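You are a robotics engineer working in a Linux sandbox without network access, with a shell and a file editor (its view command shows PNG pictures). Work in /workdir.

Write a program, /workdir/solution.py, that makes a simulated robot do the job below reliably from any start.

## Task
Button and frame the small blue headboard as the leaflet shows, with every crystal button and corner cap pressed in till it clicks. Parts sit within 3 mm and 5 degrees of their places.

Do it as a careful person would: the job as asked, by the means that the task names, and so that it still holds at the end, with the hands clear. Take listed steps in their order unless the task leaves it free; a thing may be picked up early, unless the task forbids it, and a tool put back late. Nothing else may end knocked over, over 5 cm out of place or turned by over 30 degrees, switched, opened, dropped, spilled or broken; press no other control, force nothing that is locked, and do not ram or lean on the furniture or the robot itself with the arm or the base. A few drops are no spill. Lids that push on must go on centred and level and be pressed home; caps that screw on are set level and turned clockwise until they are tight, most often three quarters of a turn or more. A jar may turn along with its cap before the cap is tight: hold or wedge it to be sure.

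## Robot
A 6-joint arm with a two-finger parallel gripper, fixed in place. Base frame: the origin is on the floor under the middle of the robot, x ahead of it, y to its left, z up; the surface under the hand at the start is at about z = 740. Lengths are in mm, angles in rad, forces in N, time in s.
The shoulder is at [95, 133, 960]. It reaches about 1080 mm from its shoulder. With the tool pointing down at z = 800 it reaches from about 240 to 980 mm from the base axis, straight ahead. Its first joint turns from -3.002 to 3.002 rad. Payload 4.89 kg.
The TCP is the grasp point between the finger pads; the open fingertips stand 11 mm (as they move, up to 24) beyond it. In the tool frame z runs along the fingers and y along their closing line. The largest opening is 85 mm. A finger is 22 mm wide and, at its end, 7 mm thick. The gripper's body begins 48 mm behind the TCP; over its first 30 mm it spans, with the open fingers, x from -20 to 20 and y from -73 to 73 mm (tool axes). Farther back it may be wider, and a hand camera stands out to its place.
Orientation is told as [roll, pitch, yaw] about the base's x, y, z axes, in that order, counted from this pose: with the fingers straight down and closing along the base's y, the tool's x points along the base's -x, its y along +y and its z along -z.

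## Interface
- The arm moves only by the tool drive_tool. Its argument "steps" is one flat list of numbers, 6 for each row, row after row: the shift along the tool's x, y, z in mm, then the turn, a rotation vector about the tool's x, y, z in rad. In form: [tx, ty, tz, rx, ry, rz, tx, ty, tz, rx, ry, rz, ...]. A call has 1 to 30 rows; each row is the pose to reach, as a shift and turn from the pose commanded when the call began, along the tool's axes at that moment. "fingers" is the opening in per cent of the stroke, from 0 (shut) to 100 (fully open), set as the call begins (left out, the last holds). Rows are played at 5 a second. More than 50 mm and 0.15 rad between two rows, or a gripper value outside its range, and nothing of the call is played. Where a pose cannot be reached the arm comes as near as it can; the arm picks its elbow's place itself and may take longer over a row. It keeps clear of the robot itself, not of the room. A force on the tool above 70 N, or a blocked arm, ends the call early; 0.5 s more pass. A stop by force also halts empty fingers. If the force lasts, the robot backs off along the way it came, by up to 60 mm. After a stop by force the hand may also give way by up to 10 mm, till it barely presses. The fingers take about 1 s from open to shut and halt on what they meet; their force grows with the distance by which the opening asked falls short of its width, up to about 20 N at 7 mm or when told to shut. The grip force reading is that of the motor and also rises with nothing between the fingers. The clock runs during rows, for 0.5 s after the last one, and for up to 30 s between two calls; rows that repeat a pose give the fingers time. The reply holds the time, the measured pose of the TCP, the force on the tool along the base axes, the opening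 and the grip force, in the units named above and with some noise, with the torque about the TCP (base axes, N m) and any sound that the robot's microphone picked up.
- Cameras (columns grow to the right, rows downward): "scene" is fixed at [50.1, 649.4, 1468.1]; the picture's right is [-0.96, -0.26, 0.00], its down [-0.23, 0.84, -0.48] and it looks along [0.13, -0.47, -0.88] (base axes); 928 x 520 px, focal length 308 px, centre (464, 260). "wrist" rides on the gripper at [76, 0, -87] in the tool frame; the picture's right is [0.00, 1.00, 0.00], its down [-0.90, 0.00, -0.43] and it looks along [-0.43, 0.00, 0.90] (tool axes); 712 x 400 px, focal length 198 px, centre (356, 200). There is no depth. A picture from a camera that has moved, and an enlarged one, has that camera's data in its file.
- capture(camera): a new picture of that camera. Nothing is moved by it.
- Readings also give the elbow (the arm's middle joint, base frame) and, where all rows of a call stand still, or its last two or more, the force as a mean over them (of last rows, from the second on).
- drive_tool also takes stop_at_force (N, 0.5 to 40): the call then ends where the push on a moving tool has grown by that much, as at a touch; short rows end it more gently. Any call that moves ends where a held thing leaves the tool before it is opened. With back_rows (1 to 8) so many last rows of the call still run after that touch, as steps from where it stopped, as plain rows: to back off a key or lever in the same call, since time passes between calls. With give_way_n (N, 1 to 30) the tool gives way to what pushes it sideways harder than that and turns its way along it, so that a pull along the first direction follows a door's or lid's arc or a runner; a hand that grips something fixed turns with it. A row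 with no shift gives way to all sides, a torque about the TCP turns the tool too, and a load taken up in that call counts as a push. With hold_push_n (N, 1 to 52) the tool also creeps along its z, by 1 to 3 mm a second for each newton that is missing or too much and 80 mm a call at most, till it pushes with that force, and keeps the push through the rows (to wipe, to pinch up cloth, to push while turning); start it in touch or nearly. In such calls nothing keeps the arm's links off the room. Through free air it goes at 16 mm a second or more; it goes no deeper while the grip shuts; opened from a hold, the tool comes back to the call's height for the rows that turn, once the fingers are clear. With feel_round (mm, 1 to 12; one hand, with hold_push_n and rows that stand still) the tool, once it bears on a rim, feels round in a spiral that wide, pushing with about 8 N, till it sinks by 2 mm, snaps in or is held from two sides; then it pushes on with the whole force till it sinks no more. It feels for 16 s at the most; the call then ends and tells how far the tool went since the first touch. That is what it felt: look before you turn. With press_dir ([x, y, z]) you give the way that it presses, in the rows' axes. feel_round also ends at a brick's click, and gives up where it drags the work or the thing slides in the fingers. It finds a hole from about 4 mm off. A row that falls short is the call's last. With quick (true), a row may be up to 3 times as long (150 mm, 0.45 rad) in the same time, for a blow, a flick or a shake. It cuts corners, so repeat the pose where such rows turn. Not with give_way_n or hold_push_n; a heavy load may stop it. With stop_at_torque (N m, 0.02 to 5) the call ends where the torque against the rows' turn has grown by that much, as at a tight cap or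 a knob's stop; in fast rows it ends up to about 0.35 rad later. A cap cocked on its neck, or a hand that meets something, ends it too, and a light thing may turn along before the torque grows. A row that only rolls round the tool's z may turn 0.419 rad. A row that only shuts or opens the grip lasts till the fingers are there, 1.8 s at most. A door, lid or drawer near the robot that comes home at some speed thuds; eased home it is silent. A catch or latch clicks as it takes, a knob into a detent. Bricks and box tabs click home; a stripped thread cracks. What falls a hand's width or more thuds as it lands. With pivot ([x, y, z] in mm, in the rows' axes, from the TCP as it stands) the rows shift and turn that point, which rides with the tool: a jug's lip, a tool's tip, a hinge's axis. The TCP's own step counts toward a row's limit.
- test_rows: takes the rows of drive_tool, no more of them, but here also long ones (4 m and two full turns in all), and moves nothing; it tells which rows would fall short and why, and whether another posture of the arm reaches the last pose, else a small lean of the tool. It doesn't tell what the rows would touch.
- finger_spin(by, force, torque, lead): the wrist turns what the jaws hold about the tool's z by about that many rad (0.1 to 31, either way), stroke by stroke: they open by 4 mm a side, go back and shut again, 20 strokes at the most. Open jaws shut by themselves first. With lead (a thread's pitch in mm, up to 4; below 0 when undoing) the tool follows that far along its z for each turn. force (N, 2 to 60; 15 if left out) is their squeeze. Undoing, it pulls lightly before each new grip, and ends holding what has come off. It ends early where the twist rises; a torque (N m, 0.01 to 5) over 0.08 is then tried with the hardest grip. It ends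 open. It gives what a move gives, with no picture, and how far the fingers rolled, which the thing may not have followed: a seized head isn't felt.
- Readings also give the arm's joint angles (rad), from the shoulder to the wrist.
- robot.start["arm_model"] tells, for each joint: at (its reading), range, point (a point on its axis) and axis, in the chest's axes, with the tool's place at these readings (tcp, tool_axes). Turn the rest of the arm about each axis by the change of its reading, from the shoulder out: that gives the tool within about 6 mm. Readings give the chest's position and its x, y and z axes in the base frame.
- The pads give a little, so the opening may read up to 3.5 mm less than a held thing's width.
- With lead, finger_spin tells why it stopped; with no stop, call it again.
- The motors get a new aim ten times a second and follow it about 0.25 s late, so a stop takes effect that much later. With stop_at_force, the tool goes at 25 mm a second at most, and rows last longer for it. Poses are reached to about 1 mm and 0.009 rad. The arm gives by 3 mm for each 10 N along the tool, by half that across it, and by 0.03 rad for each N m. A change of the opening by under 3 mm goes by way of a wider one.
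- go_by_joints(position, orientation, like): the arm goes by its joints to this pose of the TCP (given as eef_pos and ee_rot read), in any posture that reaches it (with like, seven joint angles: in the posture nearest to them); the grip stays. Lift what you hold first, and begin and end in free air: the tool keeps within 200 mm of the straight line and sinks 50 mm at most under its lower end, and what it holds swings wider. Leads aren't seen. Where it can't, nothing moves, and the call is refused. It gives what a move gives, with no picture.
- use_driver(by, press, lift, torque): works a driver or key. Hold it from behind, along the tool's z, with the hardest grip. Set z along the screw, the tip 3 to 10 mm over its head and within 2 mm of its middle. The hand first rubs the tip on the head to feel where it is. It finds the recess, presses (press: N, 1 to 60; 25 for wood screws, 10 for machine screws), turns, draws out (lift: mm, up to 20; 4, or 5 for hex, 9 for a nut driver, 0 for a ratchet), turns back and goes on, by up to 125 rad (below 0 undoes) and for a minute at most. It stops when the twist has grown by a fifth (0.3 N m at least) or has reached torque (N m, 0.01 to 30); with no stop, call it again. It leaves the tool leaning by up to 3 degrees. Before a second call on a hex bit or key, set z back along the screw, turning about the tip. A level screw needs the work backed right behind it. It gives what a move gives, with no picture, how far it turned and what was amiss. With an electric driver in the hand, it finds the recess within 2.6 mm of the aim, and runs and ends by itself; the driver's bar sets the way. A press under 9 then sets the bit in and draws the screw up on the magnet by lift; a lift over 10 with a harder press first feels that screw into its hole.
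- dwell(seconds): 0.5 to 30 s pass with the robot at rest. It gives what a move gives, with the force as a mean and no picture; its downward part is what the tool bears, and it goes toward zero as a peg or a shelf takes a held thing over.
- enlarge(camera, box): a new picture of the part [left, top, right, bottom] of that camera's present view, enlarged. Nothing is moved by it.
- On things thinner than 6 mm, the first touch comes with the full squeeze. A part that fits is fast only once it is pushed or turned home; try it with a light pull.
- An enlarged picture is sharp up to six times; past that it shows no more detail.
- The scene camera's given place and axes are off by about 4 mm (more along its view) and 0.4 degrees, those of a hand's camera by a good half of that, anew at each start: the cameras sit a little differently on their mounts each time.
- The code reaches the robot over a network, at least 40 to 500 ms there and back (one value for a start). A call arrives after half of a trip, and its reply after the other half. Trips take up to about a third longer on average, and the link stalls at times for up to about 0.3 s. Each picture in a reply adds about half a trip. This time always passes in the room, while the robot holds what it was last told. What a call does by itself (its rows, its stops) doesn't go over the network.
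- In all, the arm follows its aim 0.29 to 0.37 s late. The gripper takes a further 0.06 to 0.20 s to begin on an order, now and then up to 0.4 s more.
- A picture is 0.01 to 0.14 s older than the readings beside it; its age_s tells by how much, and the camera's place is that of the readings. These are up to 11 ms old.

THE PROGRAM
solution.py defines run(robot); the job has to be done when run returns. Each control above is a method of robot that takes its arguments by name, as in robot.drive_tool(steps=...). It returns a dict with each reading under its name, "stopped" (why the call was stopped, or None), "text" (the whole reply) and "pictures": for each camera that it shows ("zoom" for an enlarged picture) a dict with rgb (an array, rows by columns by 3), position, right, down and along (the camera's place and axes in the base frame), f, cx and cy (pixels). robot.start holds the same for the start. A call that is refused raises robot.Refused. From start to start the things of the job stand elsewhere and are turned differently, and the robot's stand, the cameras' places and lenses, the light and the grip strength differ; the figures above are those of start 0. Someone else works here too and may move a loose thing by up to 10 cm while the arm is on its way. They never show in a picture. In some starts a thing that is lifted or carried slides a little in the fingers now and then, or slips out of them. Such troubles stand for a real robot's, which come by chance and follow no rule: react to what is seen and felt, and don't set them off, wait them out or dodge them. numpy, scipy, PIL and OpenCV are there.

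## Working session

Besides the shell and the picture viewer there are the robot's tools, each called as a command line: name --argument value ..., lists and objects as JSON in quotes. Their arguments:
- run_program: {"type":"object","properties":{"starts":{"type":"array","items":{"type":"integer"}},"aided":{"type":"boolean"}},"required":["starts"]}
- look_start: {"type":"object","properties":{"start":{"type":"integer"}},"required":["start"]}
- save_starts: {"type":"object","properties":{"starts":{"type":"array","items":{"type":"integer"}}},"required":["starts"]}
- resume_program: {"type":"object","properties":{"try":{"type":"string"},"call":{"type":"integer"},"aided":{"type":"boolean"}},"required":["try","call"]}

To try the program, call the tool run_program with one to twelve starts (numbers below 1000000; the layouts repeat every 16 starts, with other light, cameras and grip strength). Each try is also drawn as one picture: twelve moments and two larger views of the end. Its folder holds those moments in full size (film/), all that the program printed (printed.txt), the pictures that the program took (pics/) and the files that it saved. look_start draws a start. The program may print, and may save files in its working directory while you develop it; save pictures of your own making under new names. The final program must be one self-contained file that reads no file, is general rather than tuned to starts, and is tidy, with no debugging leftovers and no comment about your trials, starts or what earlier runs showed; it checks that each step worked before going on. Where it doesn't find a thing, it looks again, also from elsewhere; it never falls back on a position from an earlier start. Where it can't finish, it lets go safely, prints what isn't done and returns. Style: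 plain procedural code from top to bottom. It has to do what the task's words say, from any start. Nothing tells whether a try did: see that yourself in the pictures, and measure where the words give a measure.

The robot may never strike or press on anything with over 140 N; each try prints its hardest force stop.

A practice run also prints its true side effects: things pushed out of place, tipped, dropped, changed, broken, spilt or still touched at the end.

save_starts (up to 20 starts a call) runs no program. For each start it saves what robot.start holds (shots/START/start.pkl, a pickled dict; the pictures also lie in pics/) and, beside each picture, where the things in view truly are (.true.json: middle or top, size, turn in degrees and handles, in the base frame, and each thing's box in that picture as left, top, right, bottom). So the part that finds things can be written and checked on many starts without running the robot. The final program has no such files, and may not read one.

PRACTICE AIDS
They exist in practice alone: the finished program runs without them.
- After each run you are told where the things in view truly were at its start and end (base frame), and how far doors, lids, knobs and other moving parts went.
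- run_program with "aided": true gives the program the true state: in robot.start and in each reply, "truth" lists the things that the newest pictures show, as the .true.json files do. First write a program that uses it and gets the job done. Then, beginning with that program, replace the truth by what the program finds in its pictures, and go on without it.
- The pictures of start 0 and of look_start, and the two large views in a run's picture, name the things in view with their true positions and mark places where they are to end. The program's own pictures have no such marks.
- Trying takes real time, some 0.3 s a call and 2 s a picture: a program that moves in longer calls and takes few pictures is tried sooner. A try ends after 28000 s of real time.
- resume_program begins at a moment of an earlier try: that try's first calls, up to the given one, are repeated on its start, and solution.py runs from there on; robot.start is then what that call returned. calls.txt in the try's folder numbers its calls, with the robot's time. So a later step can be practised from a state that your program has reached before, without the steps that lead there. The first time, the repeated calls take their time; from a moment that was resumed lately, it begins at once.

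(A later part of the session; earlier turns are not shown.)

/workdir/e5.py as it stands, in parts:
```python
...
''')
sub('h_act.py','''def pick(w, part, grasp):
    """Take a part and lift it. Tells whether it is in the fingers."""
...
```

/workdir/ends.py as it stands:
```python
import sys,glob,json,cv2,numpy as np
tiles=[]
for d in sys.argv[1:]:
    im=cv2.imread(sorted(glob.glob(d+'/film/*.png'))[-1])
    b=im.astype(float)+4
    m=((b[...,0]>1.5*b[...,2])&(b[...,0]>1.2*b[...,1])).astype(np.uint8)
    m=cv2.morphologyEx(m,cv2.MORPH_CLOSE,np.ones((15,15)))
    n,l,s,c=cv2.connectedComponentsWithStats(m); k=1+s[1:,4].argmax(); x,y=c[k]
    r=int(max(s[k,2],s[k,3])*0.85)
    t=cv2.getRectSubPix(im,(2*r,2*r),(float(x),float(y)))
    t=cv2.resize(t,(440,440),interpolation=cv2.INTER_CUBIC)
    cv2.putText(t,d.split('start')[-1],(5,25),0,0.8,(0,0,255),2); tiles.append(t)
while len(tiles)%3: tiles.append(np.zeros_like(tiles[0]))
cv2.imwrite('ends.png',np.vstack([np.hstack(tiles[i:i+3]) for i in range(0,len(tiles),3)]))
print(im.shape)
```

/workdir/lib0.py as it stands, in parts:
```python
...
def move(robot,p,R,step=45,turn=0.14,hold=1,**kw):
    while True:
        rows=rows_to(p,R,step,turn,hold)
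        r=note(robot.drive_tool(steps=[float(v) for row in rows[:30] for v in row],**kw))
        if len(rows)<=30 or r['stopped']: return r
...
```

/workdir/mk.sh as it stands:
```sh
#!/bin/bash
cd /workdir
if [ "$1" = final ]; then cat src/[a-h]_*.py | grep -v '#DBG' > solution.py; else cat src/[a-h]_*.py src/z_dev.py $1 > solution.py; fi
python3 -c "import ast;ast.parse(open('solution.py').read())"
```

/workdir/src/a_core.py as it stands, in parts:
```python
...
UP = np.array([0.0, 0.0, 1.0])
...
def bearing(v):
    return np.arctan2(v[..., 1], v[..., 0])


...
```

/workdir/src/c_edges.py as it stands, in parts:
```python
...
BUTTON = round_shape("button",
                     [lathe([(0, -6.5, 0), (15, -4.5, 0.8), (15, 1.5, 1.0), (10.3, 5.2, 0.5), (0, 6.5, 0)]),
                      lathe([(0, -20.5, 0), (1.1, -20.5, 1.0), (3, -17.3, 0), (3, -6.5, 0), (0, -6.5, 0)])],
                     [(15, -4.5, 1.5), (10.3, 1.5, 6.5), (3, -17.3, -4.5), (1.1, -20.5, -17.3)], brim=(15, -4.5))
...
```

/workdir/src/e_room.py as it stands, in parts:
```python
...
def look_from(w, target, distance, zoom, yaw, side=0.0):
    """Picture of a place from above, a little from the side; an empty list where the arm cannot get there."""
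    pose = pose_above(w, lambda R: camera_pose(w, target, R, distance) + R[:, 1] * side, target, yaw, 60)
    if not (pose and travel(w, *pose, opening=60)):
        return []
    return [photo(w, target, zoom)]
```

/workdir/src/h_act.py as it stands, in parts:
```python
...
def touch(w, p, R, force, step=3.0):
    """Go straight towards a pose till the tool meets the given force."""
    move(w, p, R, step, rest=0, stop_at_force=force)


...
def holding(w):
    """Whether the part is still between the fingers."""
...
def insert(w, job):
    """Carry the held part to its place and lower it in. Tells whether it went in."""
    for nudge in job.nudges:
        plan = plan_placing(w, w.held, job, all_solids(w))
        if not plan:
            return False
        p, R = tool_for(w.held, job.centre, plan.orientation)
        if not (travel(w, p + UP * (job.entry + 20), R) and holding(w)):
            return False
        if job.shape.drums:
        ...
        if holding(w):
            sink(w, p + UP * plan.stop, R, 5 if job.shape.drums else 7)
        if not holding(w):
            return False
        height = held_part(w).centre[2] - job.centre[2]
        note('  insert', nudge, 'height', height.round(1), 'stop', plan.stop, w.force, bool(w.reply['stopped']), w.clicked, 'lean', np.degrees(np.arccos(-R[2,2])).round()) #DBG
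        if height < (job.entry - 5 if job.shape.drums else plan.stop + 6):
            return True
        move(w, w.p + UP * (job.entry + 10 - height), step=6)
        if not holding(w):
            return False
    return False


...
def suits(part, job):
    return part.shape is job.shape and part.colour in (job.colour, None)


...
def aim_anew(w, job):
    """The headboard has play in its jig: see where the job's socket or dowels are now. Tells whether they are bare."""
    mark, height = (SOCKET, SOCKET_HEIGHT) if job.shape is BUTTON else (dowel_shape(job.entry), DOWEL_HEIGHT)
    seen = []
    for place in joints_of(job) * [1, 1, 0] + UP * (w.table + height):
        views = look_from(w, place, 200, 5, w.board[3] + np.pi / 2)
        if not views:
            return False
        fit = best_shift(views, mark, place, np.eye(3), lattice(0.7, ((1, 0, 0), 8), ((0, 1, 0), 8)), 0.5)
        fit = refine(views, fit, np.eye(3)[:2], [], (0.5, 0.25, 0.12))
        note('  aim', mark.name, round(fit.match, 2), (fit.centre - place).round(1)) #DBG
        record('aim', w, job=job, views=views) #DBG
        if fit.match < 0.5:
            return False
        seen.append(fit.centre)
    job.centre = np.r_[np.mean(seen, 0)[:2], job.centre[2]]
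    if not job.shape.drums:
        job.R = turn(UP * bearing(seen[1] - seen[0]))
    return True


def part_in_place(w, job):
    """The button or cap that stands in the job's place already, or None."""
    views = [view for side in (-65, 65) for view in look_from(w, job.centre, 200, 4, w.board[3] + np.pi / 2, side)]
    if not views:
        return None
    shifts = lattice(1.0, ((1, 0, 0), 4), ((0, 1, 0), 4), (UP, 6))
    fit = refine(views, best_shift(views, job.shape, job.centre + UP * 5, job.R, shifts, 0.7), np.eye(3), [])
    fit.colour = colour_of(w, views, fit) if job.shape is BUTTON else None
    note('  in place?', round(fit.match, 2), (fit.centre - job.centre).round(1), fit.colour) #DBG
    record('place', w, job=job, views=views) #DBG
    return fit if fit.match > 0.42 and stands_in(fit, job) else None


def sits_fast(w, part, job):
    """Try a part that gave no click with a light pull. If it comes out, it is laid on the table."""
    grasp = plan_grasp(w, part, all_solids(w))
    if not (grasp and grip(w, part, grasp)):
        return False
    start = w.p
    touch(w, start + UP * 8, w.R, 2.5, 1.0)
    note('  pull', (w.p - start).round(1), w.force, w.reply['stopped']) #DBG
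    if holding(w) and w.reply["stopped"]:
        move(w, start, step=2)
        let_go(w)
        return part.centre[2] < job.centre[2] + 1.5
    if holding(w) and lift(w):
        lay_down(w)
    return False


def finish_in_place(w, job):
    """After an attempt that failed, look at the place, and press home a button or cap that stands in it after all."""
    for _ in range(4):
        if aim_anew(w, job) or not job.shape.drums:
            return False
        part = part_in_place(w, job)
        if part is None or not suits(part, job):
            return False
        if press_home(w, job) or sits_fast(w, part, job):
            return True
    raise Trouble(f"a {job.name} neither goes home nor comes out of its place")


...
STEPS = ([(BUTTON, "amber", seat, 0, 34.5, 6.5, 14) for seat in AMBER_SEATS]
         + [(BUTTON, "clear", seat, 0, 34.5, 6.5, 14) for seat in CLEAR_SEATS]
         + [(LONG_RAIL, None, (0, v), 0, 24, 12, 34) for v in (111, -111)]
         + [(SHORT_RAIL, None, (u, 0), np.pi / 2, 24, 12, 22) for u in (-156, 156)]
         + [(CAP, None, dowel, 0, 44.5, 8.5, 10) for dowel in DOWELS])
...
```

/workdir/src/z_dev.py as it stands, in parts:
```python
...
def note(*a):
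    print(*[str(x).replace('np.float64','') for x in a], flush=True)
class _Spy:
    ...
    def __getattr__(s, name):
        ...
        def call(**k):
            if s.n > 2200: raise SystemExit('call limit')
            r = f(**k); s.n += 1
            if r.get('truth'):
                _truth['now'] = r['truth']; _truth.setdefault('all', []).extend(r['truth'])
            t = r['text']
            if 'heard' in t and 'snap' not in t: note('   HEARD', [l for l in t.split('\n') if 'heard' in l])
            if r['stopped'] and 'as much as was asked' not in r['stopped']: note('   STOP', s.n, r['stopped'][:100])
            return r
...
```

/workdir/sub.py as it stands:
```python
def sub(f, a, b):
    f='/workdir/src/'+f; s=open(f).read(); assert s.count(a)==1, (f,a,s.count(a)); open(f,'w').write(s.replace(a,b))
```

View /workdir/o.png

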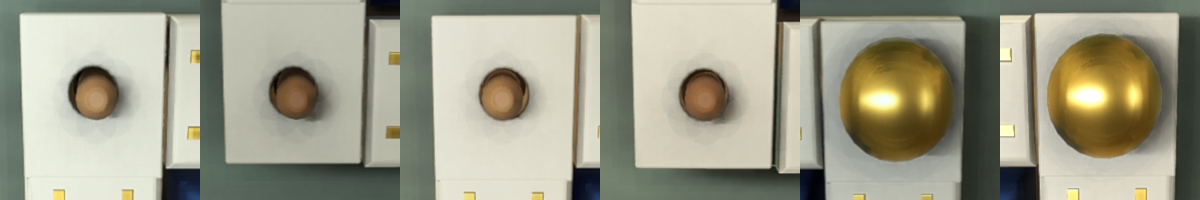

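```bash
cd /workdir && for d in runs/03[34]*; do awk '/^JOB/{j=$3" "$4} /seated/{print j, $2}' $d/printed.txt; done | sed 's/cap [0-9.]* /cap x /' | sort -k1,1 -k3,3n | awk '{a[$1]=a[$1]" "$3} END{for(k in a) print k, substr(a[k],1,120)}'
python3 - <<'E'
from sub import sub
sub('h_act.py','''        if aim_anew(w, job) or not job.shape.drums:
            return False
        part = part_in_place(w, job)
        if part is None or not suits(part, job):
            return False
''','''        part = part_in_place(w, job) if job.shape.drums else None
        if part is None:
            aim_anew(w, job)
        if part is None or not suits(part, job):
            return False
''')
sub('h_act.py','''see where the job's socket or dowels are now. Tells whether they are bare."""''','''see where the job's socket or dowels are now."""''')
sub('h_act.py','''        views = look_from(w, place, 200, 5, w.board[3] + np.pi / 2)
        if not views:
            return False
''','''        views = look_from(w, place, 200, 5, w.board[3] + np.pi / 2)
        if not views:
            return
''')
sub('h_act.py','''        if fit.match < 0.5:
            return False
        seen''','''        if fit.match < 0.65:
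            return
        seen''')
sub('h_act.py','''bearing(seen[1] - seen[0]))
    return True
''','''bearing(seen[1] - seen[0]))
''')
sub('h_act.py','''fit.match > 0.42 and stands_in''','''fit.match > (0.42 if job.shape is BUTTON else 0.55) and stands_in''')
sub('h_act.py','''        move(w, w.p + UP * (job.entry + 10 - height), step=6)
        if not holding(w):
            return False
''','''        move(w, w.p + UP * max(job.entry + 10 - height, 8), step=6)
        if not holding(w) or height > job.entry + 4.5:
            return False
''')
sub('h_act.py','''    """Carry the held part to its place and lower it in. Tells whether it went in."""''','''    """Carry the held part to its place and lower it in, unless something stands there. Tells whether it went in."""''')
sub('z_dev.py','s.n > 2200','s.n > 1500')
E
cat > src/x_fault.py <<'E'

def list_jobs(w): return [_mk(w, *s) for s in STEPS]
_press, _mk, _calls = press_home, make_job, Counter()
def press_home(w, job):
    k = len(w.fixed); _calls[k] += 1
    if k in (5,) and _calls[k] <= 1 or k in (14,) and _calls[k] <= 2:
        note('FAULT press result hidden', _press(w, job)); w.clicked = False; return False
    if k in (15,) and _calls[k] <= 2:
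        note('FAULT press skipped'); return False
    return _press(w, job)
def make_job(w, *step):
    job = _mk(w, *step); k = len(w.fixed)
    if k in (16,):
        job.centre = job.centre + job.R[:, 1] * 3.8; job.nudges = job.nudges[:2]; note('FAULT place shifted')
    return job
E
./mk.sh src/x_fault.py; grep -n " aim " runs/03[34]*/printed.txt | awk '$5>0.45' | grep -v "dowel 0.[56]" ; awk '/JOB 3/{f=1} /JOB 4/{f=0} f' runs/034_start3/printed.txt | cut -c1-170
```

```text
cap  0.94 0.97
clear  0.81 0.81 0.83 0.83 0.84 0.85 0.86 0.86 0.87 0.87 0.88 0.88 0.88 0.88 0.89 0.89 0.89 0.9
amber  0.79 0.79 0.79 0.79 0.8 0.8 0.8 0.8 0.8 0.8 0.8 0.8 0.81 0.81 0.81 0.81 0.81 0.81 0.81 0.81 0.81 0.82 0.82 0.82 0.82 0.
runs/033_start127/printed.txt:60:  aim socket 0.21 [-2.1 -4.4  0. ]
runs/033_start127/printed.txt:106:  aim socket 0.26 [-5.  -5.9  0. ]
runs/033_start127/printed.txt:143:  aim socket 0.19 [5.5 3.5 0. ]
runs/033_start127/printed.txt:173:  aim socket 0.28 [4.7 6.6 0. ]
runs/033_start127/printed.txt:207:  aim socket 0.29 [4.6 6.9 0. ]
runs/033_start127/printed.txt:229:  aim socket 0.3 [7.9 4.9 0. ]
runs/033_start127/printed.txt:262:  aim socket 0.26 [6.6 3.6 0. ]
runs/033_start127/printed.txt:285:  aim socket 0.25 [-1.9 -5.1  0. ]
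runs/033_start127/printed.txt:304:  aim socket 0.22 [-2.1 -5.1  0. ]
runs/033_start127/printed.txt:343:  aim socket 0.25 [-2.2 -5.   0. ]
runs/033_start128/printed.txt:56:  aim socket 0.23 [-4.3 -3.6  0. ]
runs/033_start128/printed.txt:115:  aim socket 0.21 [ 7.1 -5.1  0. ]
runs/033_start128/printed.txt:152:  aim socket 0.22 [ 5.2 -2.1  0. ]
runs/033_start128/printed.txt:187:  aim socket 0.24 [-5.1 -6.   0. ]
runs/033_start128/printed.txt:220:  aim socket 0.32 [-6.9 -5.4  0. ]
runs/033_start128/printed.txt:254:  aim socket 0.28 [-4.7 -6.1  0. ]
runs/033_start128/printed.txt:289:  aim socket 0.24 [-5.  -6.2  0. ]
runs/033_start128/printed.txt:326:  aim socket 0.29 [-6.4 -4.9  0. ]
runs/033_start128/printed.txt:361:  aim socket 0.24 [-4.6 -6.2  0. ]
runs/033_start128/printed.txt:376:  aim socket 0.29 [-2.  -3.2  0. ]
runs/033_start128/printed.txt:429:  aim socket 0.29 [ 6.9 -5.6  0. ]
runs/033_start128/printed.txt:467:  aim socket 0.99 [-3.2 -3.2  0. ]
runs/033_start3/printed.txt:54:  aim socket 0.26 [ 2.7 -4.4  0. ]
runs/033_start3/printed.txt:113:  aim socket 0.25 [ 3.2 -4.1  0. ]
runs/033_start3/printed.txt:149:  aim socket 0.26 [ 3.4 -3.5  0. ]
runs/033_start3/printed.txt:184:  aim socket 0.32 [-5.7  1.6  0. ]
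runs/033_start3/printed.txt:220:  aim socket 0.32 [-5.6  1.5  0. ]
runs/033_start3/printed.txt:254:  aim socket 0.26 [-5.5  1.5  0. ]
runs/033_start3/printed.txt:289:  aim socket 0.26 [-5.5  1.   0. ]
runs/033_start3/printed.txt:324:  aim socket 0.32 [-5.   1.4  0. ]
runs/033_start3/printed.txt:362:  aim socket 0.28 [-5.6  1.1  0. ]
runs/033_start3/printed.txt:400:  aim socket 0.22 [ 3.5 -4.3  0. ]
runs/034_start128/printed.txt:54:  aim socket 0.23 [4.6 3.8 0. ]
runs/034_start128/printed.txt:60:  aim socket 0.21 [-5.5 -5.4  0. ]
runs/034_start128/printed.txt:244:  aim dowel 0.8 [ 2.8 -3.8  0. ]
runs/034_start128/printed.txt:245:  aim dowel 0.81 [ 2.7 -3.4  0. ]
runs/034_start128/printed.txt:261:  aim dowel 0.73 [-0.3 -0.1  0. ]
runs/034_start128/printed.txt:262:  aim dowel 0.72 [-1.2  0.7  0. ]
runs/034_start3/printed.txt:59:  aim socket 0.24 [ 2.8 -4.2  0. ]
runs/034_start3/printed.txt:65:  aim socket 0.25 [ 2.7 -3.8  0. ]
runs/034_start3/printed.txt:115:  aim socket 0.99 [0.1 0.  0. ]
runs/034_start3/printed.txt:219:  aim dowel 0.8 [ 3.6 -4.2  0. ]
runs/034_start3/printed.txt:220:  aim dowel 0.78 [ 3.8 -4.4  0. ]
runs/034_start3/printed.txt:242:  aim dowel 0.82 [ 0.1 -0.7  0. ]
runs/034_start3/printed.txt:243:  aim dowel 0.77 [ 0.  -0.7  0. ]
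JOB 3 amber button 317.0
 look 227 [-373.  -75.] ambut [-419  -89] t50 m0.73
 look 233 [-419.  -89.] ambut [-420  -89] t50 m0.77 | clbut [-433 -127] t0 m0.72
  grasp ('direct', 'lean 31 T 19 open 42 room 2.9')
  hover 0.7 [0.  0.5 0. ]
  down [0.2 0.4 0.1] [0.  0.1 0.1] False
  grip 29.4 [ 0.2 -0.9 -0.3]
  hold? 0.6 0.7
  hold 252 0.6 [-0.3 -0.9 -0.8] [0. 0. 0.] [  1 -56] t0 m0.60
    sink 4.8 [0.1 0.8 4.1] [0.3 0.2 0.3]
  insert (0, 0) height 12.1 stop 8.0 [0.3 0.2 0.3] True False lean 20.0
  hold? 0.62 0.7
  hold 261 0.62 [ 0.2 -0.7  0.4] [0. 0. 0.] [  0 -54] t0 m0.62
    sink 4.3 [-0.4  0.5  3.8] [0.3 0.7 0.5]
  insert (0, 0) height 11.8 stop 8.0 [0.3 0.7 0.5] True False lean 20.0
  hold? 0.6 0.7
  hold 270 0.6 [ 0.1 -0.6  0.1] [0. 0. 0.] [  0 -54] t0 m0.60
    sink 5.5 [-0.4 -1.   5.5] [0.1 0.5 0.9]
  insert ((1.8), (0.0)) height 13.5 stop 8.0 [0.1 0.5 0.9] True False lean 20.0
  hold? 0.58 0.68
  hold 277 0.58 [-0.1 -0.6 -0.3] [0. 0. 0.] [  1 -54] t0 m0.58
    sink 3.9 [-0.4  0.3  3.9] [0.1 1.7 0.2]
  insert ((0.5562305898749055), (1.7119017293312764)) height 12.0 stop 8.0 [0.1 1.7 0.2] True False lean 20.0
  hold? 0.59 0.68
  hold 286 0.59 [-0.1 -1.  -0.1] [0. 0. 0.] [  1 -55] t0 m0.59
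  insert ((-1.4562305898749053), (1.0580134541264519)) height 10.4 stop 8.0 [-1.  -0.1  0.6] True False lean 20.0
  hold? 0.59 0.7
  hold 294 0.7 [-1.4 -0.7  1.9] [ 1.  -0.  -0.3] [  0 -54] t0 m0.70
    sink 5.9 [-0.6 -0.4  5.9] [-0.9 -0.1  0.1]
  insert ((-1.4562305898749057), (-1.0580134541264514)) height 11.9 stop 6.0 [-0.9 -0.1  0.1] True False lean 18.0
  hold 303 0.69 [ 0.1 -0.7  0.4] [0. 0. 0.] [  0 -55] t0 m0.69
    sink 5.4 [-0.2  0.5  5.4] [-0.3 -0.3 -0.6]
  insert ((0.556230589874905), (-1.7119017293312766)) height 11.4 stop 6.0 [-0.3 -0.3 -0.6] True False lean 18.0
  lay [-241. -150.] tilt 0.0 lean 18.0 drop 0.0
  laid [-1.4 -0.4 -0. ] [0.6 0.1 0.2] False
  aim socket 0.99 [0.1 0.  0. ]
 look 324 [-256. -151.] ambut [-252 -151] t0 m0.79
  grasp ('direct', 'lean 0 T 0 open 42 room 17.0')
  hover 0.74 [0.2 0.3 0.1]
  down [-0.  -0.4  0.2] [ 0.6 -1.6 -0.1] False
  grip 29.5 [ 0.1 -0.8 -0.7]
  hold 340 0.75 [-0.  -1.4 -0.9] [0. 0. 0.] [  1 -54] t0 m0.75
    sink 3.8 [-0.1  0.9  3.8] [-1.1  1.3  0.3]
  insert (0, 0) height 5.8 stop 2.0 [-1.1  1.3  0.3] True False lean 0.0
  seated 0.88 [-0.1  0.2  1.5]
  press 14 height 0.4 [-0.3  0.1  0.6] True True
```

run_program --starts '[7,128]'

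```text
start 7: the program ran to its end; ended at 1530 s after 1065 calls; force stops 0; side effects: none; picture: runs/035_start7/film.png
truly, at the start (base frame, mm): long frame rail middle [935.0, 54.0, 752.0], turned -136.0 degrees; short frame rail middle [802.0, 114.0, 752.0], turned 40.0 degrees; long frame rail middle [988.0, -79.0, 752.0], turned -148.0 degrees; short frame rail middle [793.0, 0.0, 752.0], turned -141.0 degrees; clear crystal button middle [398.0, 260.0, 754.0], turned 64.0 degrees; clear crystal button middle [554.0, 595.0, 754.0], turned -118.0 degrees; clear crystal button middle [250.0, 472.0, 754.0], turned -43.0 degrees; clear crystal button middle [239.0, 399.0, 754.0], turned -61.0 degrees; clear crystal button middle [353.0, 421.0, 754.0], turned -21.0 degrees; clear crystal button middle [309.0, 513.0, 754.0], turned 123.0 degrees; amber crystal button middle [286.0, 643.0, 754.0], turned -106.0 degrees; amber crystal button middle [500.0, 651.0, 754.0], turned -12.0 degrees; amber crystal button middle [451.0, 376.0, 754.0], turned 135.0 degrees; amber crystal button middle [684.0, 453.0, 754.0], turned -35.0 degrees; corner cap middle [253.0, 371.0, 748.0], turned -106.0 degrees; corner cap middle [358.0, 717.0, 748.0], turned -39.0 degrees
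truly, at the end (base frame, mm): long frame rail middle [546.0, 192.0, 764.0], turned -45.0 degrees; short frame rail middle [736.0, 161.0, 764.0], turned 45.0 degrees; long frame rail middle [704.0, 349.0, 764.0], turned -45.0 degrees; short frame rail middle [514.0, 380.0, 764.0], turned -135.0 degrees; clear crystal button middle [697.0, 199.0, 768.0], turned 50.0 degrees; clear crystal button middle [538.0, 280.0, 768.0], turned -148.0 degrees; clear crystal button middle [553.0, 343.0, 768.0], turned -71.0 degrees; clear crystal button middle [616.0, 358.0, 768.0], turned -94.0 degrees; clear crystal button middle [634.0, 184.0, 768.0], turned -49.0 degrees; clear crystal button middle [712.0, 262.0, 768.0], turned 78.0 degrees; amber crystal button middle [586.0, 232.0, 768.0], turned -176.0 degrees; amber crystal button middle [601.0, 295.0, 768.0], turned -41.0 degrees; amber crystal button middle [649.0, 247.0, 768.0], turned 117.0 degrees; amber crystal button middle [664.0, 310.0, 768.0], turned -49.0 degrees; corner cap middle [814.0, 239.0, 786.0], turned -168.0 degrees; corner cap middle [657.0, 82.0, 785.0], turned -115.0 degrees
                                                                                                                                                                                                                                                                                                                                                                                                                                                                                                                                                                                                                                                                                                                                                                                                                                                                                                                                                                                                                                                                                                                                                                                                                                                                                  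                                                                                                                                                                                                                                                                                                                                                                                                                                                                                                                                                                                                                                                                                                                                                                                                                                                                                                                                                                                                                                                                                                                                                                                                                                                                                                              end

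start 128: the program ran to its end; ended at 1554 s after 1060 calls; force stops 0; side effects: none; picture: runs/035_start128/film.png
truly, at the start (base frame, mm): long frame rail middle [813.0, 47.0, 752.0], turned -134.0 degrees; short frame rail middle [474.0, 155.0, 752.0], turned -36.0 degrees; long frame rail middle [946.0, 58.0, 752.0], turned 38.0 degrees; short frame rail middle [790.0, 113.0, 752.0], turned 48.0 degrees; clear crystal button middle [303.0, 489.0, 754.0], turned 105.0 degrees; clear crystal button middle [221.0, 492.0, 754.0], turned -111.0 degrees; clear crystal button middle [180.0, 484.0, 754.0], turned -44.0 degrees; clear crystal button middle [188.0, 611.0, 754.0], turned -70.0 degrees; clear crystal button middle [345.0, 397.0, 754.0], turned 142.0 degrees; clear crystal button middle [272.0, 392.0, 754.0], turned 21.0 degrees; amber crystal button middle [509.0, 641.0, 754.0], turned -113.0 degrees; amber crystal button middle [291.0, 668.0, 754.0], turned -94.0 degrees; amber crystal button middle [462.0, 477.0, 754.0], turned 89.0 degrees; amber crystal button middle [574.0, 573.0, 754.0], turned 148.0 degrees; corner cap middle [258.0, 441.0, 748.0], turned -124.0 degrees; corner cap middle [128.0, 501.0, 748.0], turned -63.0 degrees
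truly, at the end (base frame, mm): long frame rail middle [509.0, 228.0, 764.0], turned -45.0 degrees; short frame rail middle [477.0, 417.0, 764.0], turned -135.0 degrees; long frame rail middle [666.0, 385.0, 764.0], turned 135.0 degrees; short frame rail middle [699.0, 197.0, 764.0], turned 45.0 degrees; clear crystal button middle [675.0, 297.0, 768.0], turned 72.0 degrees; clear crystal button middle [501.0, 316.0, 768.0], turned 3.0 degrees; clear crystal button middle [579.0, 393.0, 768.0], turned -75.0 degrees; clear crystal button middle [597.0, 219.0, 768.0], turned -129.0 degrees; clear crystal button middle [660.0, 234.0, 768.0], turned 112.0 degrees; clear crystal button middle [516.0, 379.0, 768.0], turned 9.0 degrees; amber crystal button middle [549.0, 267.0, 768.0], turned -142.0 degrees; amber crystal button middle [627.0, 345.0, 768.0], turned -141.0 degrees; amber crystal button middle [612.0, 282.0, 768.0], turned 59.0 degrees; amber crystal button middle [564.0, 330.0, 768.0], turned 134.0 degrees; corner cap middle [556.0, 495.0, 785.0], turned -124.0 degrees; corner cap middle [620.0, 117.0, 786.0], turned -138.0 degrees
                                                                                                                                                                                                                                                                                                                                                                                                                                                                                                                                                                                                                                                                                                                                                                                                                                                                                                                                                                                                                                                                                                                                                                                                                                                                                    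                                                                                                                                                                                                                                                                                                                                                                                                                                                                                                                                                                                                                                                                                                                                                                                                                                                                                                                                                                                                                                                                                                                                                                                                                                                                                                            end
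```

```bash
cd /workdir; for d in runs/035*; do echo $d; awk '/JOB 5 /{f=1} /JOB 6 /{f=0} /JOB 14/{f=1} f' $d/printed.txt | grep -v "hover\|  down\|  grip\|Warn\|note(" | cut -c1-150 | head -90; done
```

```text
runs/035_start128
JOB 5 clear button 357.9
 look 236 [-415. -163.] cap [-465 -188] t0 m1.15 | ?but [-392 -130] t180 m0.85 | clbut [-415 -163] t0 m0.74
  grasp ('direct', 'lean 0 T 0 open 42 room 15.0')
  hold 254 0.75 [ 0.   0.3 -0.3] [0. 0. 0.] [-67  53] t0 m0.75
  insert (0, 0) height 2.3 stop 2.0 [-0.1  0.7 -0.2] False False lean 0.0
  seated 0.88 [-0.   0.5  1. ]
  press 14 height -0.3 [-0.3 -0.3  1.2] True True
FAULT press result hidden True
  in place? 0.82 [-0.4  0.7  0.1] clear
  seated 0.8 [-0.4  0.4 -0.4]
  press 14 height -0.4 [0.4 0.2 1.6] True False
  press 26 height -0.2 [-0.6 -1.1  4. ] True False
JOB 14 cap 1225.6
 look 817 [-425.  -72.] cap [-425  -72] t0 m1.12
  grasp ('direct', 'lean 0 T 0 open 34 room 3.9')
  hold 836 0.87 [-0.   1.1  0.1] [0. 0. 0.] [-158 -112] t0 m0.87
  insert (0, 0) height 1.2 stop 0.0 [-0.2 -1.2  1.1] True False lean 0.0
  seated 0.94 [-0.4  0.7 -0.1]
  press 14 height -0.6 [ 0.7 -0.8  0.5] True True
FAULT press result hidden True
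  in place? 0.93 [-1.   0.4  0.2] None
  seated 0.96 [-0.4  0.4 -0.4]
  press 14 height -0.7 [0.  0.5 1.8] True False
  press 26 height -0.9 [-0.2  0.4  3.1] True False
FAULT press result hidden True
  pull [-0.2 -0.2  0. ] [-0.1 -1.3 -0.6] stopped in row 3: the force on the tool changed by as much as was asked; the commanded pose now lies on the r
JOB 15 cap 1315.6
 look 886 [-464. -188.] cap [-464 -188] t0 m1.12
  grasp ('direct', 'lean 0 T 0 open 34 room 3.9')
  hold 903 0.86 [-0.  -0.4  0.4] [0. 0. 0.] [ 156 -112] t0 m0.86
  insert (0, 0) height 0.8 stop 0.0 [-0.1  0.5  1. ] False False lean 0.0
FAULT press skipped
  in place? 0.92 [-0.3  0.   1.3] None
FAULT press skipped
  pull [0. 0. 0.] [ 0.2 -1.1  0.9] stopped in row 3: the force on the tool changed by as much as was asked; the commanded pose now lies on the row's l
JOB 16 cap 1385.1
FAULT place shifted
 look 938 [-330. -139.] cap [-330 -139] t0 m1.13
  grasp ('direct', 'lean 0 T 0 open 34 room 3.2')
  hold 957 0.8 [ 0.   1.3 -0.6] [0. 0. 0.] [156 112] t0 m0.80
    sink 8.3 [-0.1 -0.1  8. ] [-1.1  0.3  0.6]
  insert (0, 0) height 8.0 stop 0.0 [-1.1  0.3  0.6] True False lean 0.0
  hold 966 0.8 [-0.   1.   0.4] [0. 0. 0.] [155 115] t0 m0.80
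    sink 7.4 [ 0.4 -0.5  7.4] [ 0.3 -0.3  0.5]
  insert (0, 0) height 7.4 stop 0.0 [ 0.3 -0.3  0.5] True False lean 0.0
  lay [285.  69.] tilt 0.0 lean 0.0 drop 0.0
  laid [0.1 0.7 0.3] [ 0.5  0.7 -0.1] False
  in place? 0.23 [ 0.  2. -1.] None
  aim dowel 0.71 [-3.  -2.4  0. ]
 look 991 [-194. -193.] cap [-194 -193] t0 m1.13
  grasp ('direct', 'lean 0 T 0 open 34 room 4.1')
  hold 1008 0.82 [-0.   1.  -0.3] [0. 0. 0.] [153 112] t0 m0.82
  insert (0, 0) height 1.7 stop 0.0 [-0.4 -1.3  0.4] True False lean 0.0
  seated 0.96 [-0.3  0.5  1.5]
  press 14 height -0.7 [-0.8 -0.3  0.7] True True
JOB 17 cap 1503.2
 look 1027 [285.  71.] cap [283  69] t0 m1.12
  grasp ('direct', 'lean 0 T 0 open 34 room 3.9')
  hold 1046 0.83 [0.  1.3 0. ] [0. 0. 0.] [-156  111] t0 m0.83
  insert (0, 0) height 1.5 stop 0.0 [ 0.3 -0.6  0.1] True False lean 0.0
  seated 0.95 [-1.   0.5  1.8]
  press 14 height -0.6 [ 1.3 -0.1  1.1] True True
The headboard is buttoned and framed.
real 1343 cpu 122
                                                                                                                                                      
runs/035_start7
JOB 5 clear button 606.2
 look 387 [-362. -182.] cap [-333 -192] t0 m1.00 | cap [-388 -176] t0 m0.77 | clbut [-363 -182] t0 m0.76
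  grasp ('direct', 'lean 0 T 0 open 42 room 15.4')
  hold 406 0.73 [ 0.  -1.1 -0.4] [0. 0. 0.] [-68  52] t0 m0.73
  insert (0, 0) height 2.3 stop 2.0 [-1.5 -0.9 -0.3] True False lean 0.0
  seated 0.87 [ 1.  -0.   1.2]
  press 14 height 0.1 [-0.6  0.2  1.3] True True
FAULT press result hidden True
  in place? 0.8 [ 0.7 -0.3  1. ] clear
  seated 0.81 [ 0.4 -0.4  0.5]
  press 14 height 0.2 [0.8 0.2 0.6] True False
  press 26 height 0.3 [-0.5 -0.6  3.2] True False
JOB 14 cap 1080.2
 look 737 [-387. -176.] cap [-333 -192] t0 m1.15 | cap [-387 -176] t0 m1.09
  grasp ('direct', 'lean 0 T 0 open 34 room 4.0')
  hold? 0.75 0.84
  hold 756 0.75 [-0.  -1.3 -0.4] [0. 0. 0.] [-153 -112] t0 m0.75
  insert (0, 0) height 1.9 stop 0.0 [ 0.3 -0.5  0.8] True False lean 1.0
  seated 0.97 [ 0.1 -0.2  2.9]
  press 14 height -0.3 [0.  0.  1.6] True True
FAULT press result hidden True
  in place? 0.91 [1. 0. 0.] None
  seated 0.96 [ 0.6 -0.6  1.8]
  press 14 height -0.3 [-0.8 -0.4  0.3] True False
  press 26 height -0.3 [0.  0.2 2.7] True False
FAULT press result hidden True
  pull [-0.3  0.  -0.1] [-1.2  0.6 -1.1] stopped in row 3: the force on the tool changed by as much as was asked; the commanded pose now lies on the r
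JOB 15 cap 1171.9
 look 810 [-333. -192.] cap [-333 -192] t0 m1.13
  grasp ('direct', 'lean 0 T 0 open 34 room 4.2')
  hold 827 0.87 [-0.   0.3 -0. ] [0. 0. 0.] [ 156 -110] t0 m0.87
  insert (0, 0) height 1.6 stop 0.0 [0.5 0.4 0.9] True False lean 0.0
FAULT press skipped
  in place? 0.9 [ 1.3 -0.3  1.9] None
FAULT press skipped
  pull [-0.8 -0.3  7.5] [ 0.8 -0.1  0.2] None
  lay [ 285. -109.] tilt 0.0 lean 0.0 drop 0.0
  laid [ 0.5 -0.2 -0.2] [-0.2  0.2 -0.7] False
  in place? 0.26 [-2.7 -2.4  0.6] None
  aim dowel 0.72 [ 1.3 -0.6  0. ]
SURVEY call 901 table [-595. -230.] [595. 360.] holder [-335.   46.] leaflet [  1. 213.]
   hints [array([243., 298.])]
    cap [-504  128] t0 m1.01 g0.32 b0.00 f0.00
    cap [-441 -117] t0 m1.00 g0.29 b0.00 f0.00
    cap [ 285 -110] t0 m0.99 g0.28 b0.00 f0.00
    clbut [ -58 -137] t38 m0.32 g0.06 b0.00 f0.00
 look 905 [-504.  128.] cap [-504  128] t0 m1.13
  grasp ('direct', 'lean 0 T 0 open 34 room 4.2')
  hold 923 0.86 [ 0.  -0.  -1.2] [0. 0. 0.] [ 159 -110] t0 m0.86
    sink 7.0 [-0.7 -0.   2.8] [-0.1  1.1  0.5]
  insert (0, 0) height 2.8 stop 0.0 [-0.1  1.1  0.5] True False lean 0.0
  seated 0.95 [-0.1 -0.2  0.5]
  press 14 height -0.3 [-0.2  0.2  1.2] True True
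JOB 16 cap 1367.5
FAULT place shifted
 look 943 [-441. -117.] cap [-441 -117] t0 m1.11
  grasp ('direct', 'lean 0 T 0 open 34 room 3.7')
  hold 959 0.83 [-0.  -0.9 -0.3] [0. 0. 0.] [159 112] t0 m0.83
    sink 7.9 [-0.4  1.1  8.3] [-0.1  0.2  1.1]
  insert (0, 0) height 8.3 stop 0.0 [-0.1  0.2  1.1] True False lean 0.0
  hold 968 0.83 [ 0.  -0.9  0.1] [0. 0. 0.] [156 114] t0 m0.83
    sink 7.9 [-0.  -0.9  7.9] [-0.4  0.3  1.3]
  insert (0, 0) height 7.9 stop 0.0 [-0.4  0.3  1.3] True False lean 0.0
  lay [305.   9.] tilt 0.0 lean 0.0 drop 0.0
  laid [-0.6 -0.4 -0.1] [ 0.  -0.8 -0.1] False
  in place? 0.2 [0.4 0.  1.3] None
  aim dowel 0.72 [-2.2 -2.7  0. ]
 look 993 [ 285. -110.] cap [ 285 -110] t0 m1.13
  grasp ('direct', 'lean 0 T 0 open 34 room 3.7')
  hold 1012 0.86 [ 0.  -1.   0.3] [0. 0. 0.] [159 111] t0 m0.86
  insert (0, 0) height 0.7 stop 0.0 [-0.9 -1.   1.6] False False lean 0.0
  seated 0.94 [ 0.2 -0.2  2.8]
  press 14 height 0.7 [0.  0.3 1.2] True True
JOB 17 cap 1480.4
 look 1031 [305.   9.] cap [306   8] t0 m1.10
  grasp ('direct', 'lean 0 T 0 open 34 room 4.2')
  hold 1049 0.85 [ 0.  -1.3  0.3] [0. 0. 0.] [-155  111] t0 m0.85
  insert (0, 0) height 1.3 stop 0.0 [-0.2 -0.1  1.2] True False lean 0.0
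  seated 0.94 [ 0.9 -0.5  1.5]
  press 14 height -0.2 [ 0.2 -0.6  0.5] True True
The headboard is buttoned and framed.
real 1327 cpu 132
                                                                                                                                                      
```

```bash
cd /workdir && python3 - <<'E'
from sub import sub
sub('h_act.py','''    touch(w, start + UP * 8, w.R, 2.5, 1.0)''','''    touch(w, start + UP * 9, w.R, 4.5, 1.0)''')
sub('h_act.py','''        return part.centre[2] < job.centre[2] + 1.5''','''        return part.centre[2] < job.centre[2] + (2.5 if w.clicked else 1.0)''')
sub('h_act.py','''"""Try a part that gave no click with a light pull.''','''"""Try a part that is in doubt with a light pull.''')
E
./mk.sh final; python3 unused.py; awk 'length>120' solution.py; grep -n "note(\|record(\|report_\|DBG\|_truth" solution.py; wc -l solution.py; python3 -m pyflakes solution.py 2>&1 | head; cp solution.py final_v3.py; rm -rf src_bak4; cp -r src src_bak4; python3 ends.py runs/035_start7 runs/035_start128; df -h /workdir | tail -1; du -sh runs
```

```text
unused top ['run']
unused attrs []
1782 solution.py
python3.13: No module named pyflakes
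(400, 640, 3)
/dev/vda        252G  2.8G   79G   4% /
1.3G	runs
```

run_program --starts '[134,135,136,137,138,144]'

```text
start 134: the program ran to its end; ended at 1231 s after 752 calls; force stops 0; side effects: none; picture: runs/036_start134/film.png
truly, at the start (base frame, mm): long frame rail middle [883.0, 149.0, 752.0], turned 47.0 degrees; short frame rail middle [731.0, 195.0, 752.0], turned 45.0 degrees; long frame rail middle [888.0, 31.0, 752.0], turned 38.0 degrees; short frame rail middle [906.0, 278.0, 752.0], turned 55.0 degrees; clear crystal button middle [563.0, 646.0, 754.0], turned -138.0 degrees; clear crystal button middle [151.0, 665.0, 754.0], turned -86.0 degrees; clear crystal button middle [337.0, 783.0, 750.0], turned 78.0 degrees; clear crystal button middle [139.0, 606.0, 754.0], turned -41.0 degrees; clear crystal button middle [615.0, 598.0, 754.0], turned 123.0 degrees; clear crystal button middle [244.0, 615.0, 754.0], turned 61.0 degrees; amber crystal button middle [313.0, 414.0, 754.0], turned 140.0 degrees; amber crystal button middle [184.0, 574.0, 754.0], turned 4.0 degrees; amber crystal button middle [499.0, 675.0, 755.0], turned 136.0 degrees; amber crystal button middle [321.0, 522.0, 754.0], turned -52.0 degrees; corner cap middle [576.0, 741.0, 748.0], turned 6.0 degrees; corner cap middle [380.0, 307.0, 748.0], turned -144.0 degrees
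truly, at the end (base frame, mm): long frame rail middle [511.0, 299.0, 764.0], turned 135.0 degrees; short frame rail middle [479.0, 488.0, 764.0], turned 45.0 degrees; long frame rail middle [667.0, 456.0, 764.0], turned 135.0 degrees; short frame rail middle [699.0, 267.0, 764.0], turned 45.0 degrees; clear crystal button middle [517.0, 449.0, 768.0], turned -153.0 degrees; clear crystal button middle [502.0, 386.0, 768.0], turned -128.0 degrees; clear crystal button middle [598.0, 290.0, 768.0], turned 24.0 degrees; clear crystal button middle [676.0, 368.0, 768.0], turned -85.0 degrees; clear crystal button middle [580.0, 464.0, 768.0], turned 124.0 degrees; clear crystal button middle [661.0, 305.0, 768.0], turned 15.0 degrees; amber crystal button middle [613.0, 353.0, 768.0], turned 124.0 degrees; amber crystal button middle [628.0, 416.0, 768.0], turned -40.0 degrees; amber crystal button middle [550.0, 338.0, 768.0], turned -26.0 degrees; amber crystal button middle [565.0, 401.0, 768.0], turned -83.0 degrees; corner cap middle [557.0, 566.0, 785.0], turned 6.0 degrees; corner cap middle [778.0, 346.0, 786.0], turned -144.0 degrees
The headboard is buttoned and framed.

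start 135: the program ran to its end; ended at 1104 s after 853 calls; force stops 0; side effects: none; picture: runs/036_start135/film.png
truly, at the start (base frame, mm): long frame rail middle [935.0, 54.0, 752.0], turned -136.0 degrees; short frame rail middle [802.0, 114.0, 752.0], turned 40.0 degrees; long frame rail middle [988.0, -79.0, 752.0], turned -148.0 degrees; short frame rail middle [793.0, 0.0, 752.0], turned -141.0 degrees; clear crystal button middle [398.0, 260.0, 754.0], turned 64.0 degrees; clear crystal button middle [554.0, 595.0, 754.0], turned -118.0 degrees; clear crystal button middle [250.0, 472.0, 754.0], turned -43.0 degrees; clear crystal button middle [239.0, 399.0, 754.0], turned -61.0 degrees; clear crystal button middle [353.0, 421.0, 754.0], turned -21.0 degrees; clear crystal button middle [309.0, 513.0, 754.0], turned 123.0 degrees; amber crystal button middle [286.0, 643.0, 754.0], turned -106.0 degrees; amber crystal button middle [500.0, 651.0, 754.0], turned -12.0 degrees; amber crystal button middle [451.0, 376.0, 754.0], turned 135.0 degrees; amber crystal button middle [684.0, 453.0, 754.0], turned -35.0 degrees; corner cap middle [253.0, 371.0, 748.0], turned -106.0 degrees; corner cap middle [358.0, 717.0, 748.0], turned -39.0 degrees
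truly, at the end (base frame, mm): long frame rail middle [703.0, 350.0, 764.0], turned -45.0 degrees; short frame rail middle [514.0, 381.0, 764.0], turned 45.0 degrees; long frame rail middle [546.0, 193.0, 764.0], turned -45.0 degrees; short frame rail middle [735.0, 160.0, 764.0], turned -135.0 degrees; clear crystal button middle [634.0, 184.0, 768.0], turned 49.0 degrees; clear crystal button middle [712.0, 262.0, 768.0], turned -145.0 degrees; clear crystal button middle [615.0, 358.0, 768.0], turned -73.0 degrees; clear crystal button middle [697.0, 199.0, 768.0], turned -110.0 degrees; clear crystal button middle [538.0, 280.0, 768.0], turned -124.0 degrees; clear crystal button middle [552.0, 343.0, 768.0], turned 93.0 degrees; amber crystal button middle [663.0, 310.0, 768.0], turned -150.0 degrees; amber crystal button middle [601.0, 295.0, 768.0], turned -41.0 degrees; amber crystal button middle [586.0, 232.0, 768.0], turned 121.0 degrees; amber crystal button middle [649.0, 247.0, 768.0], turned -48.0 degrees; corner cap middle [436.0, 302.0, 785.0], turned -106.0 degrees; corner cap middle [592.0, 460.0, 786.0], turned -54.0 degrees
The headboard is buttoned and framed.

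start 136: the program ran to its end; ended at 1300 s after 910 calls; force stops 0; side effects: none; picture: runs/036_start136/film.png
truly, at the start (base frame, mm): long frame rail middle [1054.0, 169.0, 752.0], turned 40.0 degrees; short frame rail middle [901.0, 225.0, 752.0], turned -133.0 degrees; long frame rail middle [1077.0, 14.0, 752.0], turned -123.0 degrees; short frame rail middle [920.0, 147.0, 752.0], turned 47.0 degrees; clear crystal button middle [431.0, 436.0, 754.0], turned -143.0 degrees; clear crystal button middle [711.0, 640.0, 754.0], turned -143.0 degrees; clear crystal button middle [508.0, 360.0, 754.0], turned -150.0 degrees; clear crystal button middle [288.0, 653.0, 754.0], turned 98.0 degrees; clear crystal button middle [658.0, 696.0, 750.0], turned -25.0 degrees; clear crystal button middle [404.0, 750.0, 754.0], turned -8.0 degrees; amber crystal button middle [286.0, 564.0, 754.0], turned -175.0 degrees; amber crystal button middle [383.0, 698.0, 754.0], turned 146.0 degrees; amber crystal button middle [516.0, 475.0, 754.0], turned -57.0 degrees; amber crystal button middle [500.0, 814.0, 754.0], turned 7.0 degrees; corner cap middle [380.0, 458.0, 748.0], turned -6.0 degrees; corner cap middle [679.0, 682.0, 748.0], turned 58.0 degrees
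truly, at the end (base frame, mm): long frame rail middle [809.0, 456.0, 764.0], turned -45.0 degrees; short frame rail middle [841.0, 266.0, 764.0], turned -135.0 degrees; long frame rail middle [652.0, 299.0, 764.0], turned -45.0 degrees; short frame rail middle [621.0, 488.0, 764.0], turned 45.0 degrees; clear crystal button middle [818.0, 368.0, 768.0], turned -160.0 degrees; clear crystal button middle [722.0, 464.0, 768.0], turned -154.0 degrees; clear crystal button middle [803.0, 305.0, 768.0], turned -165.0 degrees; clear crystal button middle [644.0, 387.0, 768.0], turned 51.0 degrees; clear crystal button middle [659.0, 449.0, 768.0], turned -46.0 degrees; clear crystal button middle [740.0, 290.0, 768.0], turned 102.0 degrees; amber crystal button middle [770.0, 416.0, 768.0], turned 159.0 degrees; amber crystal button middle [755.0, 353.0, 768.0], turned 100.0 degrees; amber crystal button middle [707.0, 401.0, 768.0], turned -72.0 degrees; amber crystal button middle [692.0, 338.0, 768.0], turned -25.0 degrees; corner cap middle [699.0, 566.0, 785.0], turned -21.0 degrees; corner cap middle [762.0, 188.0, 785.0], turned 28.0 degrees
The headboard is buttoned and framed.

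start 137: the program ran to its end; ended at 1644 s after 926 calls; force stops 0; side effects: none; picture: runs/036_start137/film.png
truly, at the start (base frame, mm): long frame rail middle [791.0, 161.0, 752.0], turned 45.0 degrees; short frame rail middle [677.0, 229.0, 752.0], turned 37.0 degrees; long frame rail middle [866.0, 119.0, 752.0], turned -146.0 degrees; short frame rail middle [761.0, 221.0, 752.0], turned 45.0 degrees; clear crystal button middle [345.0, 389.0, 754.0], turned 34.0 degrees; clear crystal button middle [371.0, 343.0, 754.0], turned 138.0 degrees; clear crystal button middle [172.0, 748.0, 754.0], turned -85.0 degrees; clear crystal button middle [396.0, 826.0, 754.0], turned -22.0 degrees; clear crystal button middle [574.0, 613.0, 750.0], turned -159.0 degrees; clear crystal button middle [134.0, 605.0, 754.0], turned 166.0 degrees; amber crystal button middle [232.0, 645.0, 754.0], turned 86.0 degrees; amber crystal button middle [476.0, 705.0, 754.0], turned 152.0 degrees; amber crystal button middle [171.0, 550.0, 754.0], turned 21.0 degrees; amber crystal button middle [305.0, 422.0, 754.0], turned 39.0 degrees; corner cap middle [254.0, 869.0, 748.0], turned -14.0 degrees; corner cap middle [313.0, 498.0, 748.0], turned -58.0 degrees
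truly, at the end (base frame, mm): long frame rail middle [475.0, 334.0, 764.0], turned 135.0 degrees; short frame rail middle [443.0, 523.0, 764.0], turned 45.0 degrees; long frame rail middle [633.0, 491.0, 764.0], turned -45.0 degrees; short frame rail middle [665.0, 303.0, 764.0], turned 45.0 degrees; clear crystal button middle [641.0, 404.0, 768.0], turned 20.0 degrees; clear crystal button middle [626.0, 341.0, 768.0], turned 122.0 degrees; clear crystal button middle [563.0, 326.0, 768.0], turned 49.0 degrees; clear crystal button middle [467.0, 422.0, 768.0], turned 28.0 degrees; clear crystal button middle [482.0, 485.0, 768.0], turned -133.0 degrees; clear crystal button middle [545.0, 500.0, 768.0], turned 139.0 degrees; amber crystal button middle [530.0, 437.0, 768.0], turned 55.0 degrees; amber crystal button middle [578.0, 389.0, 768.0], turned 121.0 degrees; amber crystal button middle [593.0, 452.0, 768.0], turned -9.0 degrees; amber crystal button middle [515.0, 374.0, 768.0], turned 22.0 degrees; corner cap middle [365.0, 445.0, 785.0], turned -27.0 degrees; corner cap middle [743.0, 381.0, 785.0], turned -72.0 degrees
The headboard is buttoned and framed.

start 138: the program ran to its end; ended at 1390 s after 835 calls; force stops 0; side effects: none; picture: runs/036_start138/film.png
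truly, at the start (base frame, mm): long frame rail middle [982.0, -54.0, 752.0], turned 26.0 degrees; short frame rail middle [825.0, 154.0, 752.0], turned 50.0 degrees; long frame rail middle [866.0, 16.0, 752.0], turned 40.0 degrees; short frame rail middle [862.0, 100.0, 752.0], turned 45.0 degrees; clear crystal button middle [234.0, 588.0, 754.0], turned 20.0 degrees; clear crystal button middle [448.0, 426.0, 754.0], turned -175.0 degrees; clear crystal button middle [291.0, 519.0, 754.0], turned 74.0 degrees; clear crystal button middle [438.0, 279.0, 754.0], turned -34.0 degrees; clear crystal button middle [491.0, 694.0, 754.0], turned 164.0 degrees; clear crystal button middle [563.0, 682.0, 754.0], turned -15.0 degrees; amber crystal button middle [655.0, 553.0, 754.0], turned -98.0 degrees; amber crystal button middle [363.0, 477.0, 754.0], turned -2.0 degrees; amber crystal button middle [313.0, 657.0, 754.0], turned 79.0 degrees; amber crystal button middle [274.0, 652.0, 750.0], turned 53.0 degrees; corner cap middle [286.0, 630.0, 748.0], turned -64.0 degrees; corner cap middle [629.0, 569.0, 748.0], turned -57.0 degrees
truly, at the end (base frame, mm): long frame rail middle [738.0, 385.0, 764.0], turned 135.0 degrees; short frame rail middle [770.0, 196.0, 764.0], turned 45.0 degrees; long frame rail middle [580.0, 228.0, 764.0], turned 135.0 degrees; short frame rail middle [549.0, 416.0, 764.0], turned 45.0 degrees; clear crystal button middle [587.0, 378.0, 768.0], turned -12.0 degrees; clear crystal button middle [650.0, 393.0, 768.0], turned 172.0 degrees; clear crystal button middle [731.0, 234.0, 768.0], turned 27.0 degrees; clear crystal button middle [572.0, 315.0, 768.0], turned -39.0 degrees; clear crystal button middle [746.0, 297.0, 768.0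], turned 137.0 degrees; clear crystal button middle [668.0, 219.0, 768.0], turned -47.0 degrees; amber crystal button middle [698.0, 345.0, 768.0], turned -115.0 degrees; amber crystal button middle [683.0, 282.0, 768.0], turned -29.0 degrees; amber crystal button middle [620.0, 267.0, 768.0], turned -78.0 degrees; amber crystal button middle [635.0, 330.0, 768.0], turned -26.0 degrees; corner cap middle [628.0, 495.0, 785.0], turned -92.0 degrees; corner cap middle [471.0, 338.0, 785.0], turned 118.0 degrees
The headboard is buttoned and framed.

start 144: the program ran to its end; ended at 1098 s after 717 calls; force stops 0; side effects: none; picture: runs/036_start144/film.png
truly, at the start (base frame, mm): long frame rail middle [813.0, 47.0, 752.0], turned -134.0 degrees; short frame rail middle [474.0, 155.0, 752.0], turned -36.0 degrees; long frame rail middle [946.0, 58.0, 752.0], turned 38.0 degrees; short frame rail middle [790.0, 113.0, 752.0], turned 48.0 degrees; clear crystal button middle [303.0, 489.0, 754.0], turned 105.0 degrees; clear crystal button middle [221.0, 492.0, 754.0], turned -111.0 degrees; clear crystal button middle [180.0, 484.0, 754.0], turned -44.0 degrees; clear crystal button middle [188.0, 611.0, 754.0], turned -70.0 degrees; clear crystal button middle [345.0, 397.0, 754.0], turned 142.0 degrees; clear crystal button middle [272.0, 392.0, 754.0], turned 21.0 degrees; amber crystal button middle [509.0, 641.0, 754.0], turned -113.0 degrees; amber crystal button middle [291.0, 668.0, 754.0], turned -94.0 degrees; amber crystal button middle [462.0, 477.0, 754.0], turned 89.0 degrees; amber crystal button middle [574.0, 573.0, 754.0], turned 148.0 degrees; corner cap middle [258.0, 441.0, 748.0], turned -124.0 degrees;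 corner cap middle [128.0, 501.0, 748.0], turned -63.0 degrees
truly, at the end (base frame, mm): long frame rail middle [511.0, 228.0, 764.0], turned -45.0 degrees; short frame rail middle [479.0, 418.0, 764.0], turned 45.0 degrees; long frame rail middle [667.0, 385.0, 764.0], turned 135.0 degrees; short frame rail middle [699.0, 196.0, 764.0], turned 45.0 degrees; clear crystal button middle [580.0, 393.0, 768.0], turned 73.0 degrees; clear crystal button middle [502.0, 316.0, 768.0], turned 4.0 degrees; clear crystal button middle [661.0, 234.0, 768.0], turned -90.0 degrees; clear crystal button middle [598.0, 219.0, 768.0], turned -133.0 degrees; clear crystal button middle [676.0, 297.0, 768.0], turned 116.0 degrees; clear crystal button middle [517.0, 379.0, 768.0], turned 7.0 degrees; amber crystal button middle [550.0, 268.0, 768.0], turned -141.0 degrees; amber crystal button middle [613.0, 282.0, 768.0], turned -140.0 degrees; amber crystal button middle [565.0, 330.0, 768.0], turned 64.0 degrees; amber crystal button middle [628.0, 345.0, 768.0], turned 132.0 degrees; corner cap middle [621.0, 118.0, 785.0], turned 162.0 degrees; corner cap middle [400.0, 338.0, 785.0], turned -78.0 degrees
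The headboard is buttoned and framed.
```

```bash
cd /workdir; for d in runs/036*; do echo $d; cat $d/printed.txt | cut -c1-200; done; python3 ends.py runs/036*
```

```text
runs/036_start134
The headboard is buttoned and framed.
runs/036_start135
The headboard is buttoned and framed.
runs/036_start136
The headboard is buttoned and framed.
runs/036_start137
The headboard is buttoned and framed.
runs/036_start138
The headboard is buttoned and framed.
runs/036_start144
The headboard is buttoned and framed.
(400, 640, 3)
```

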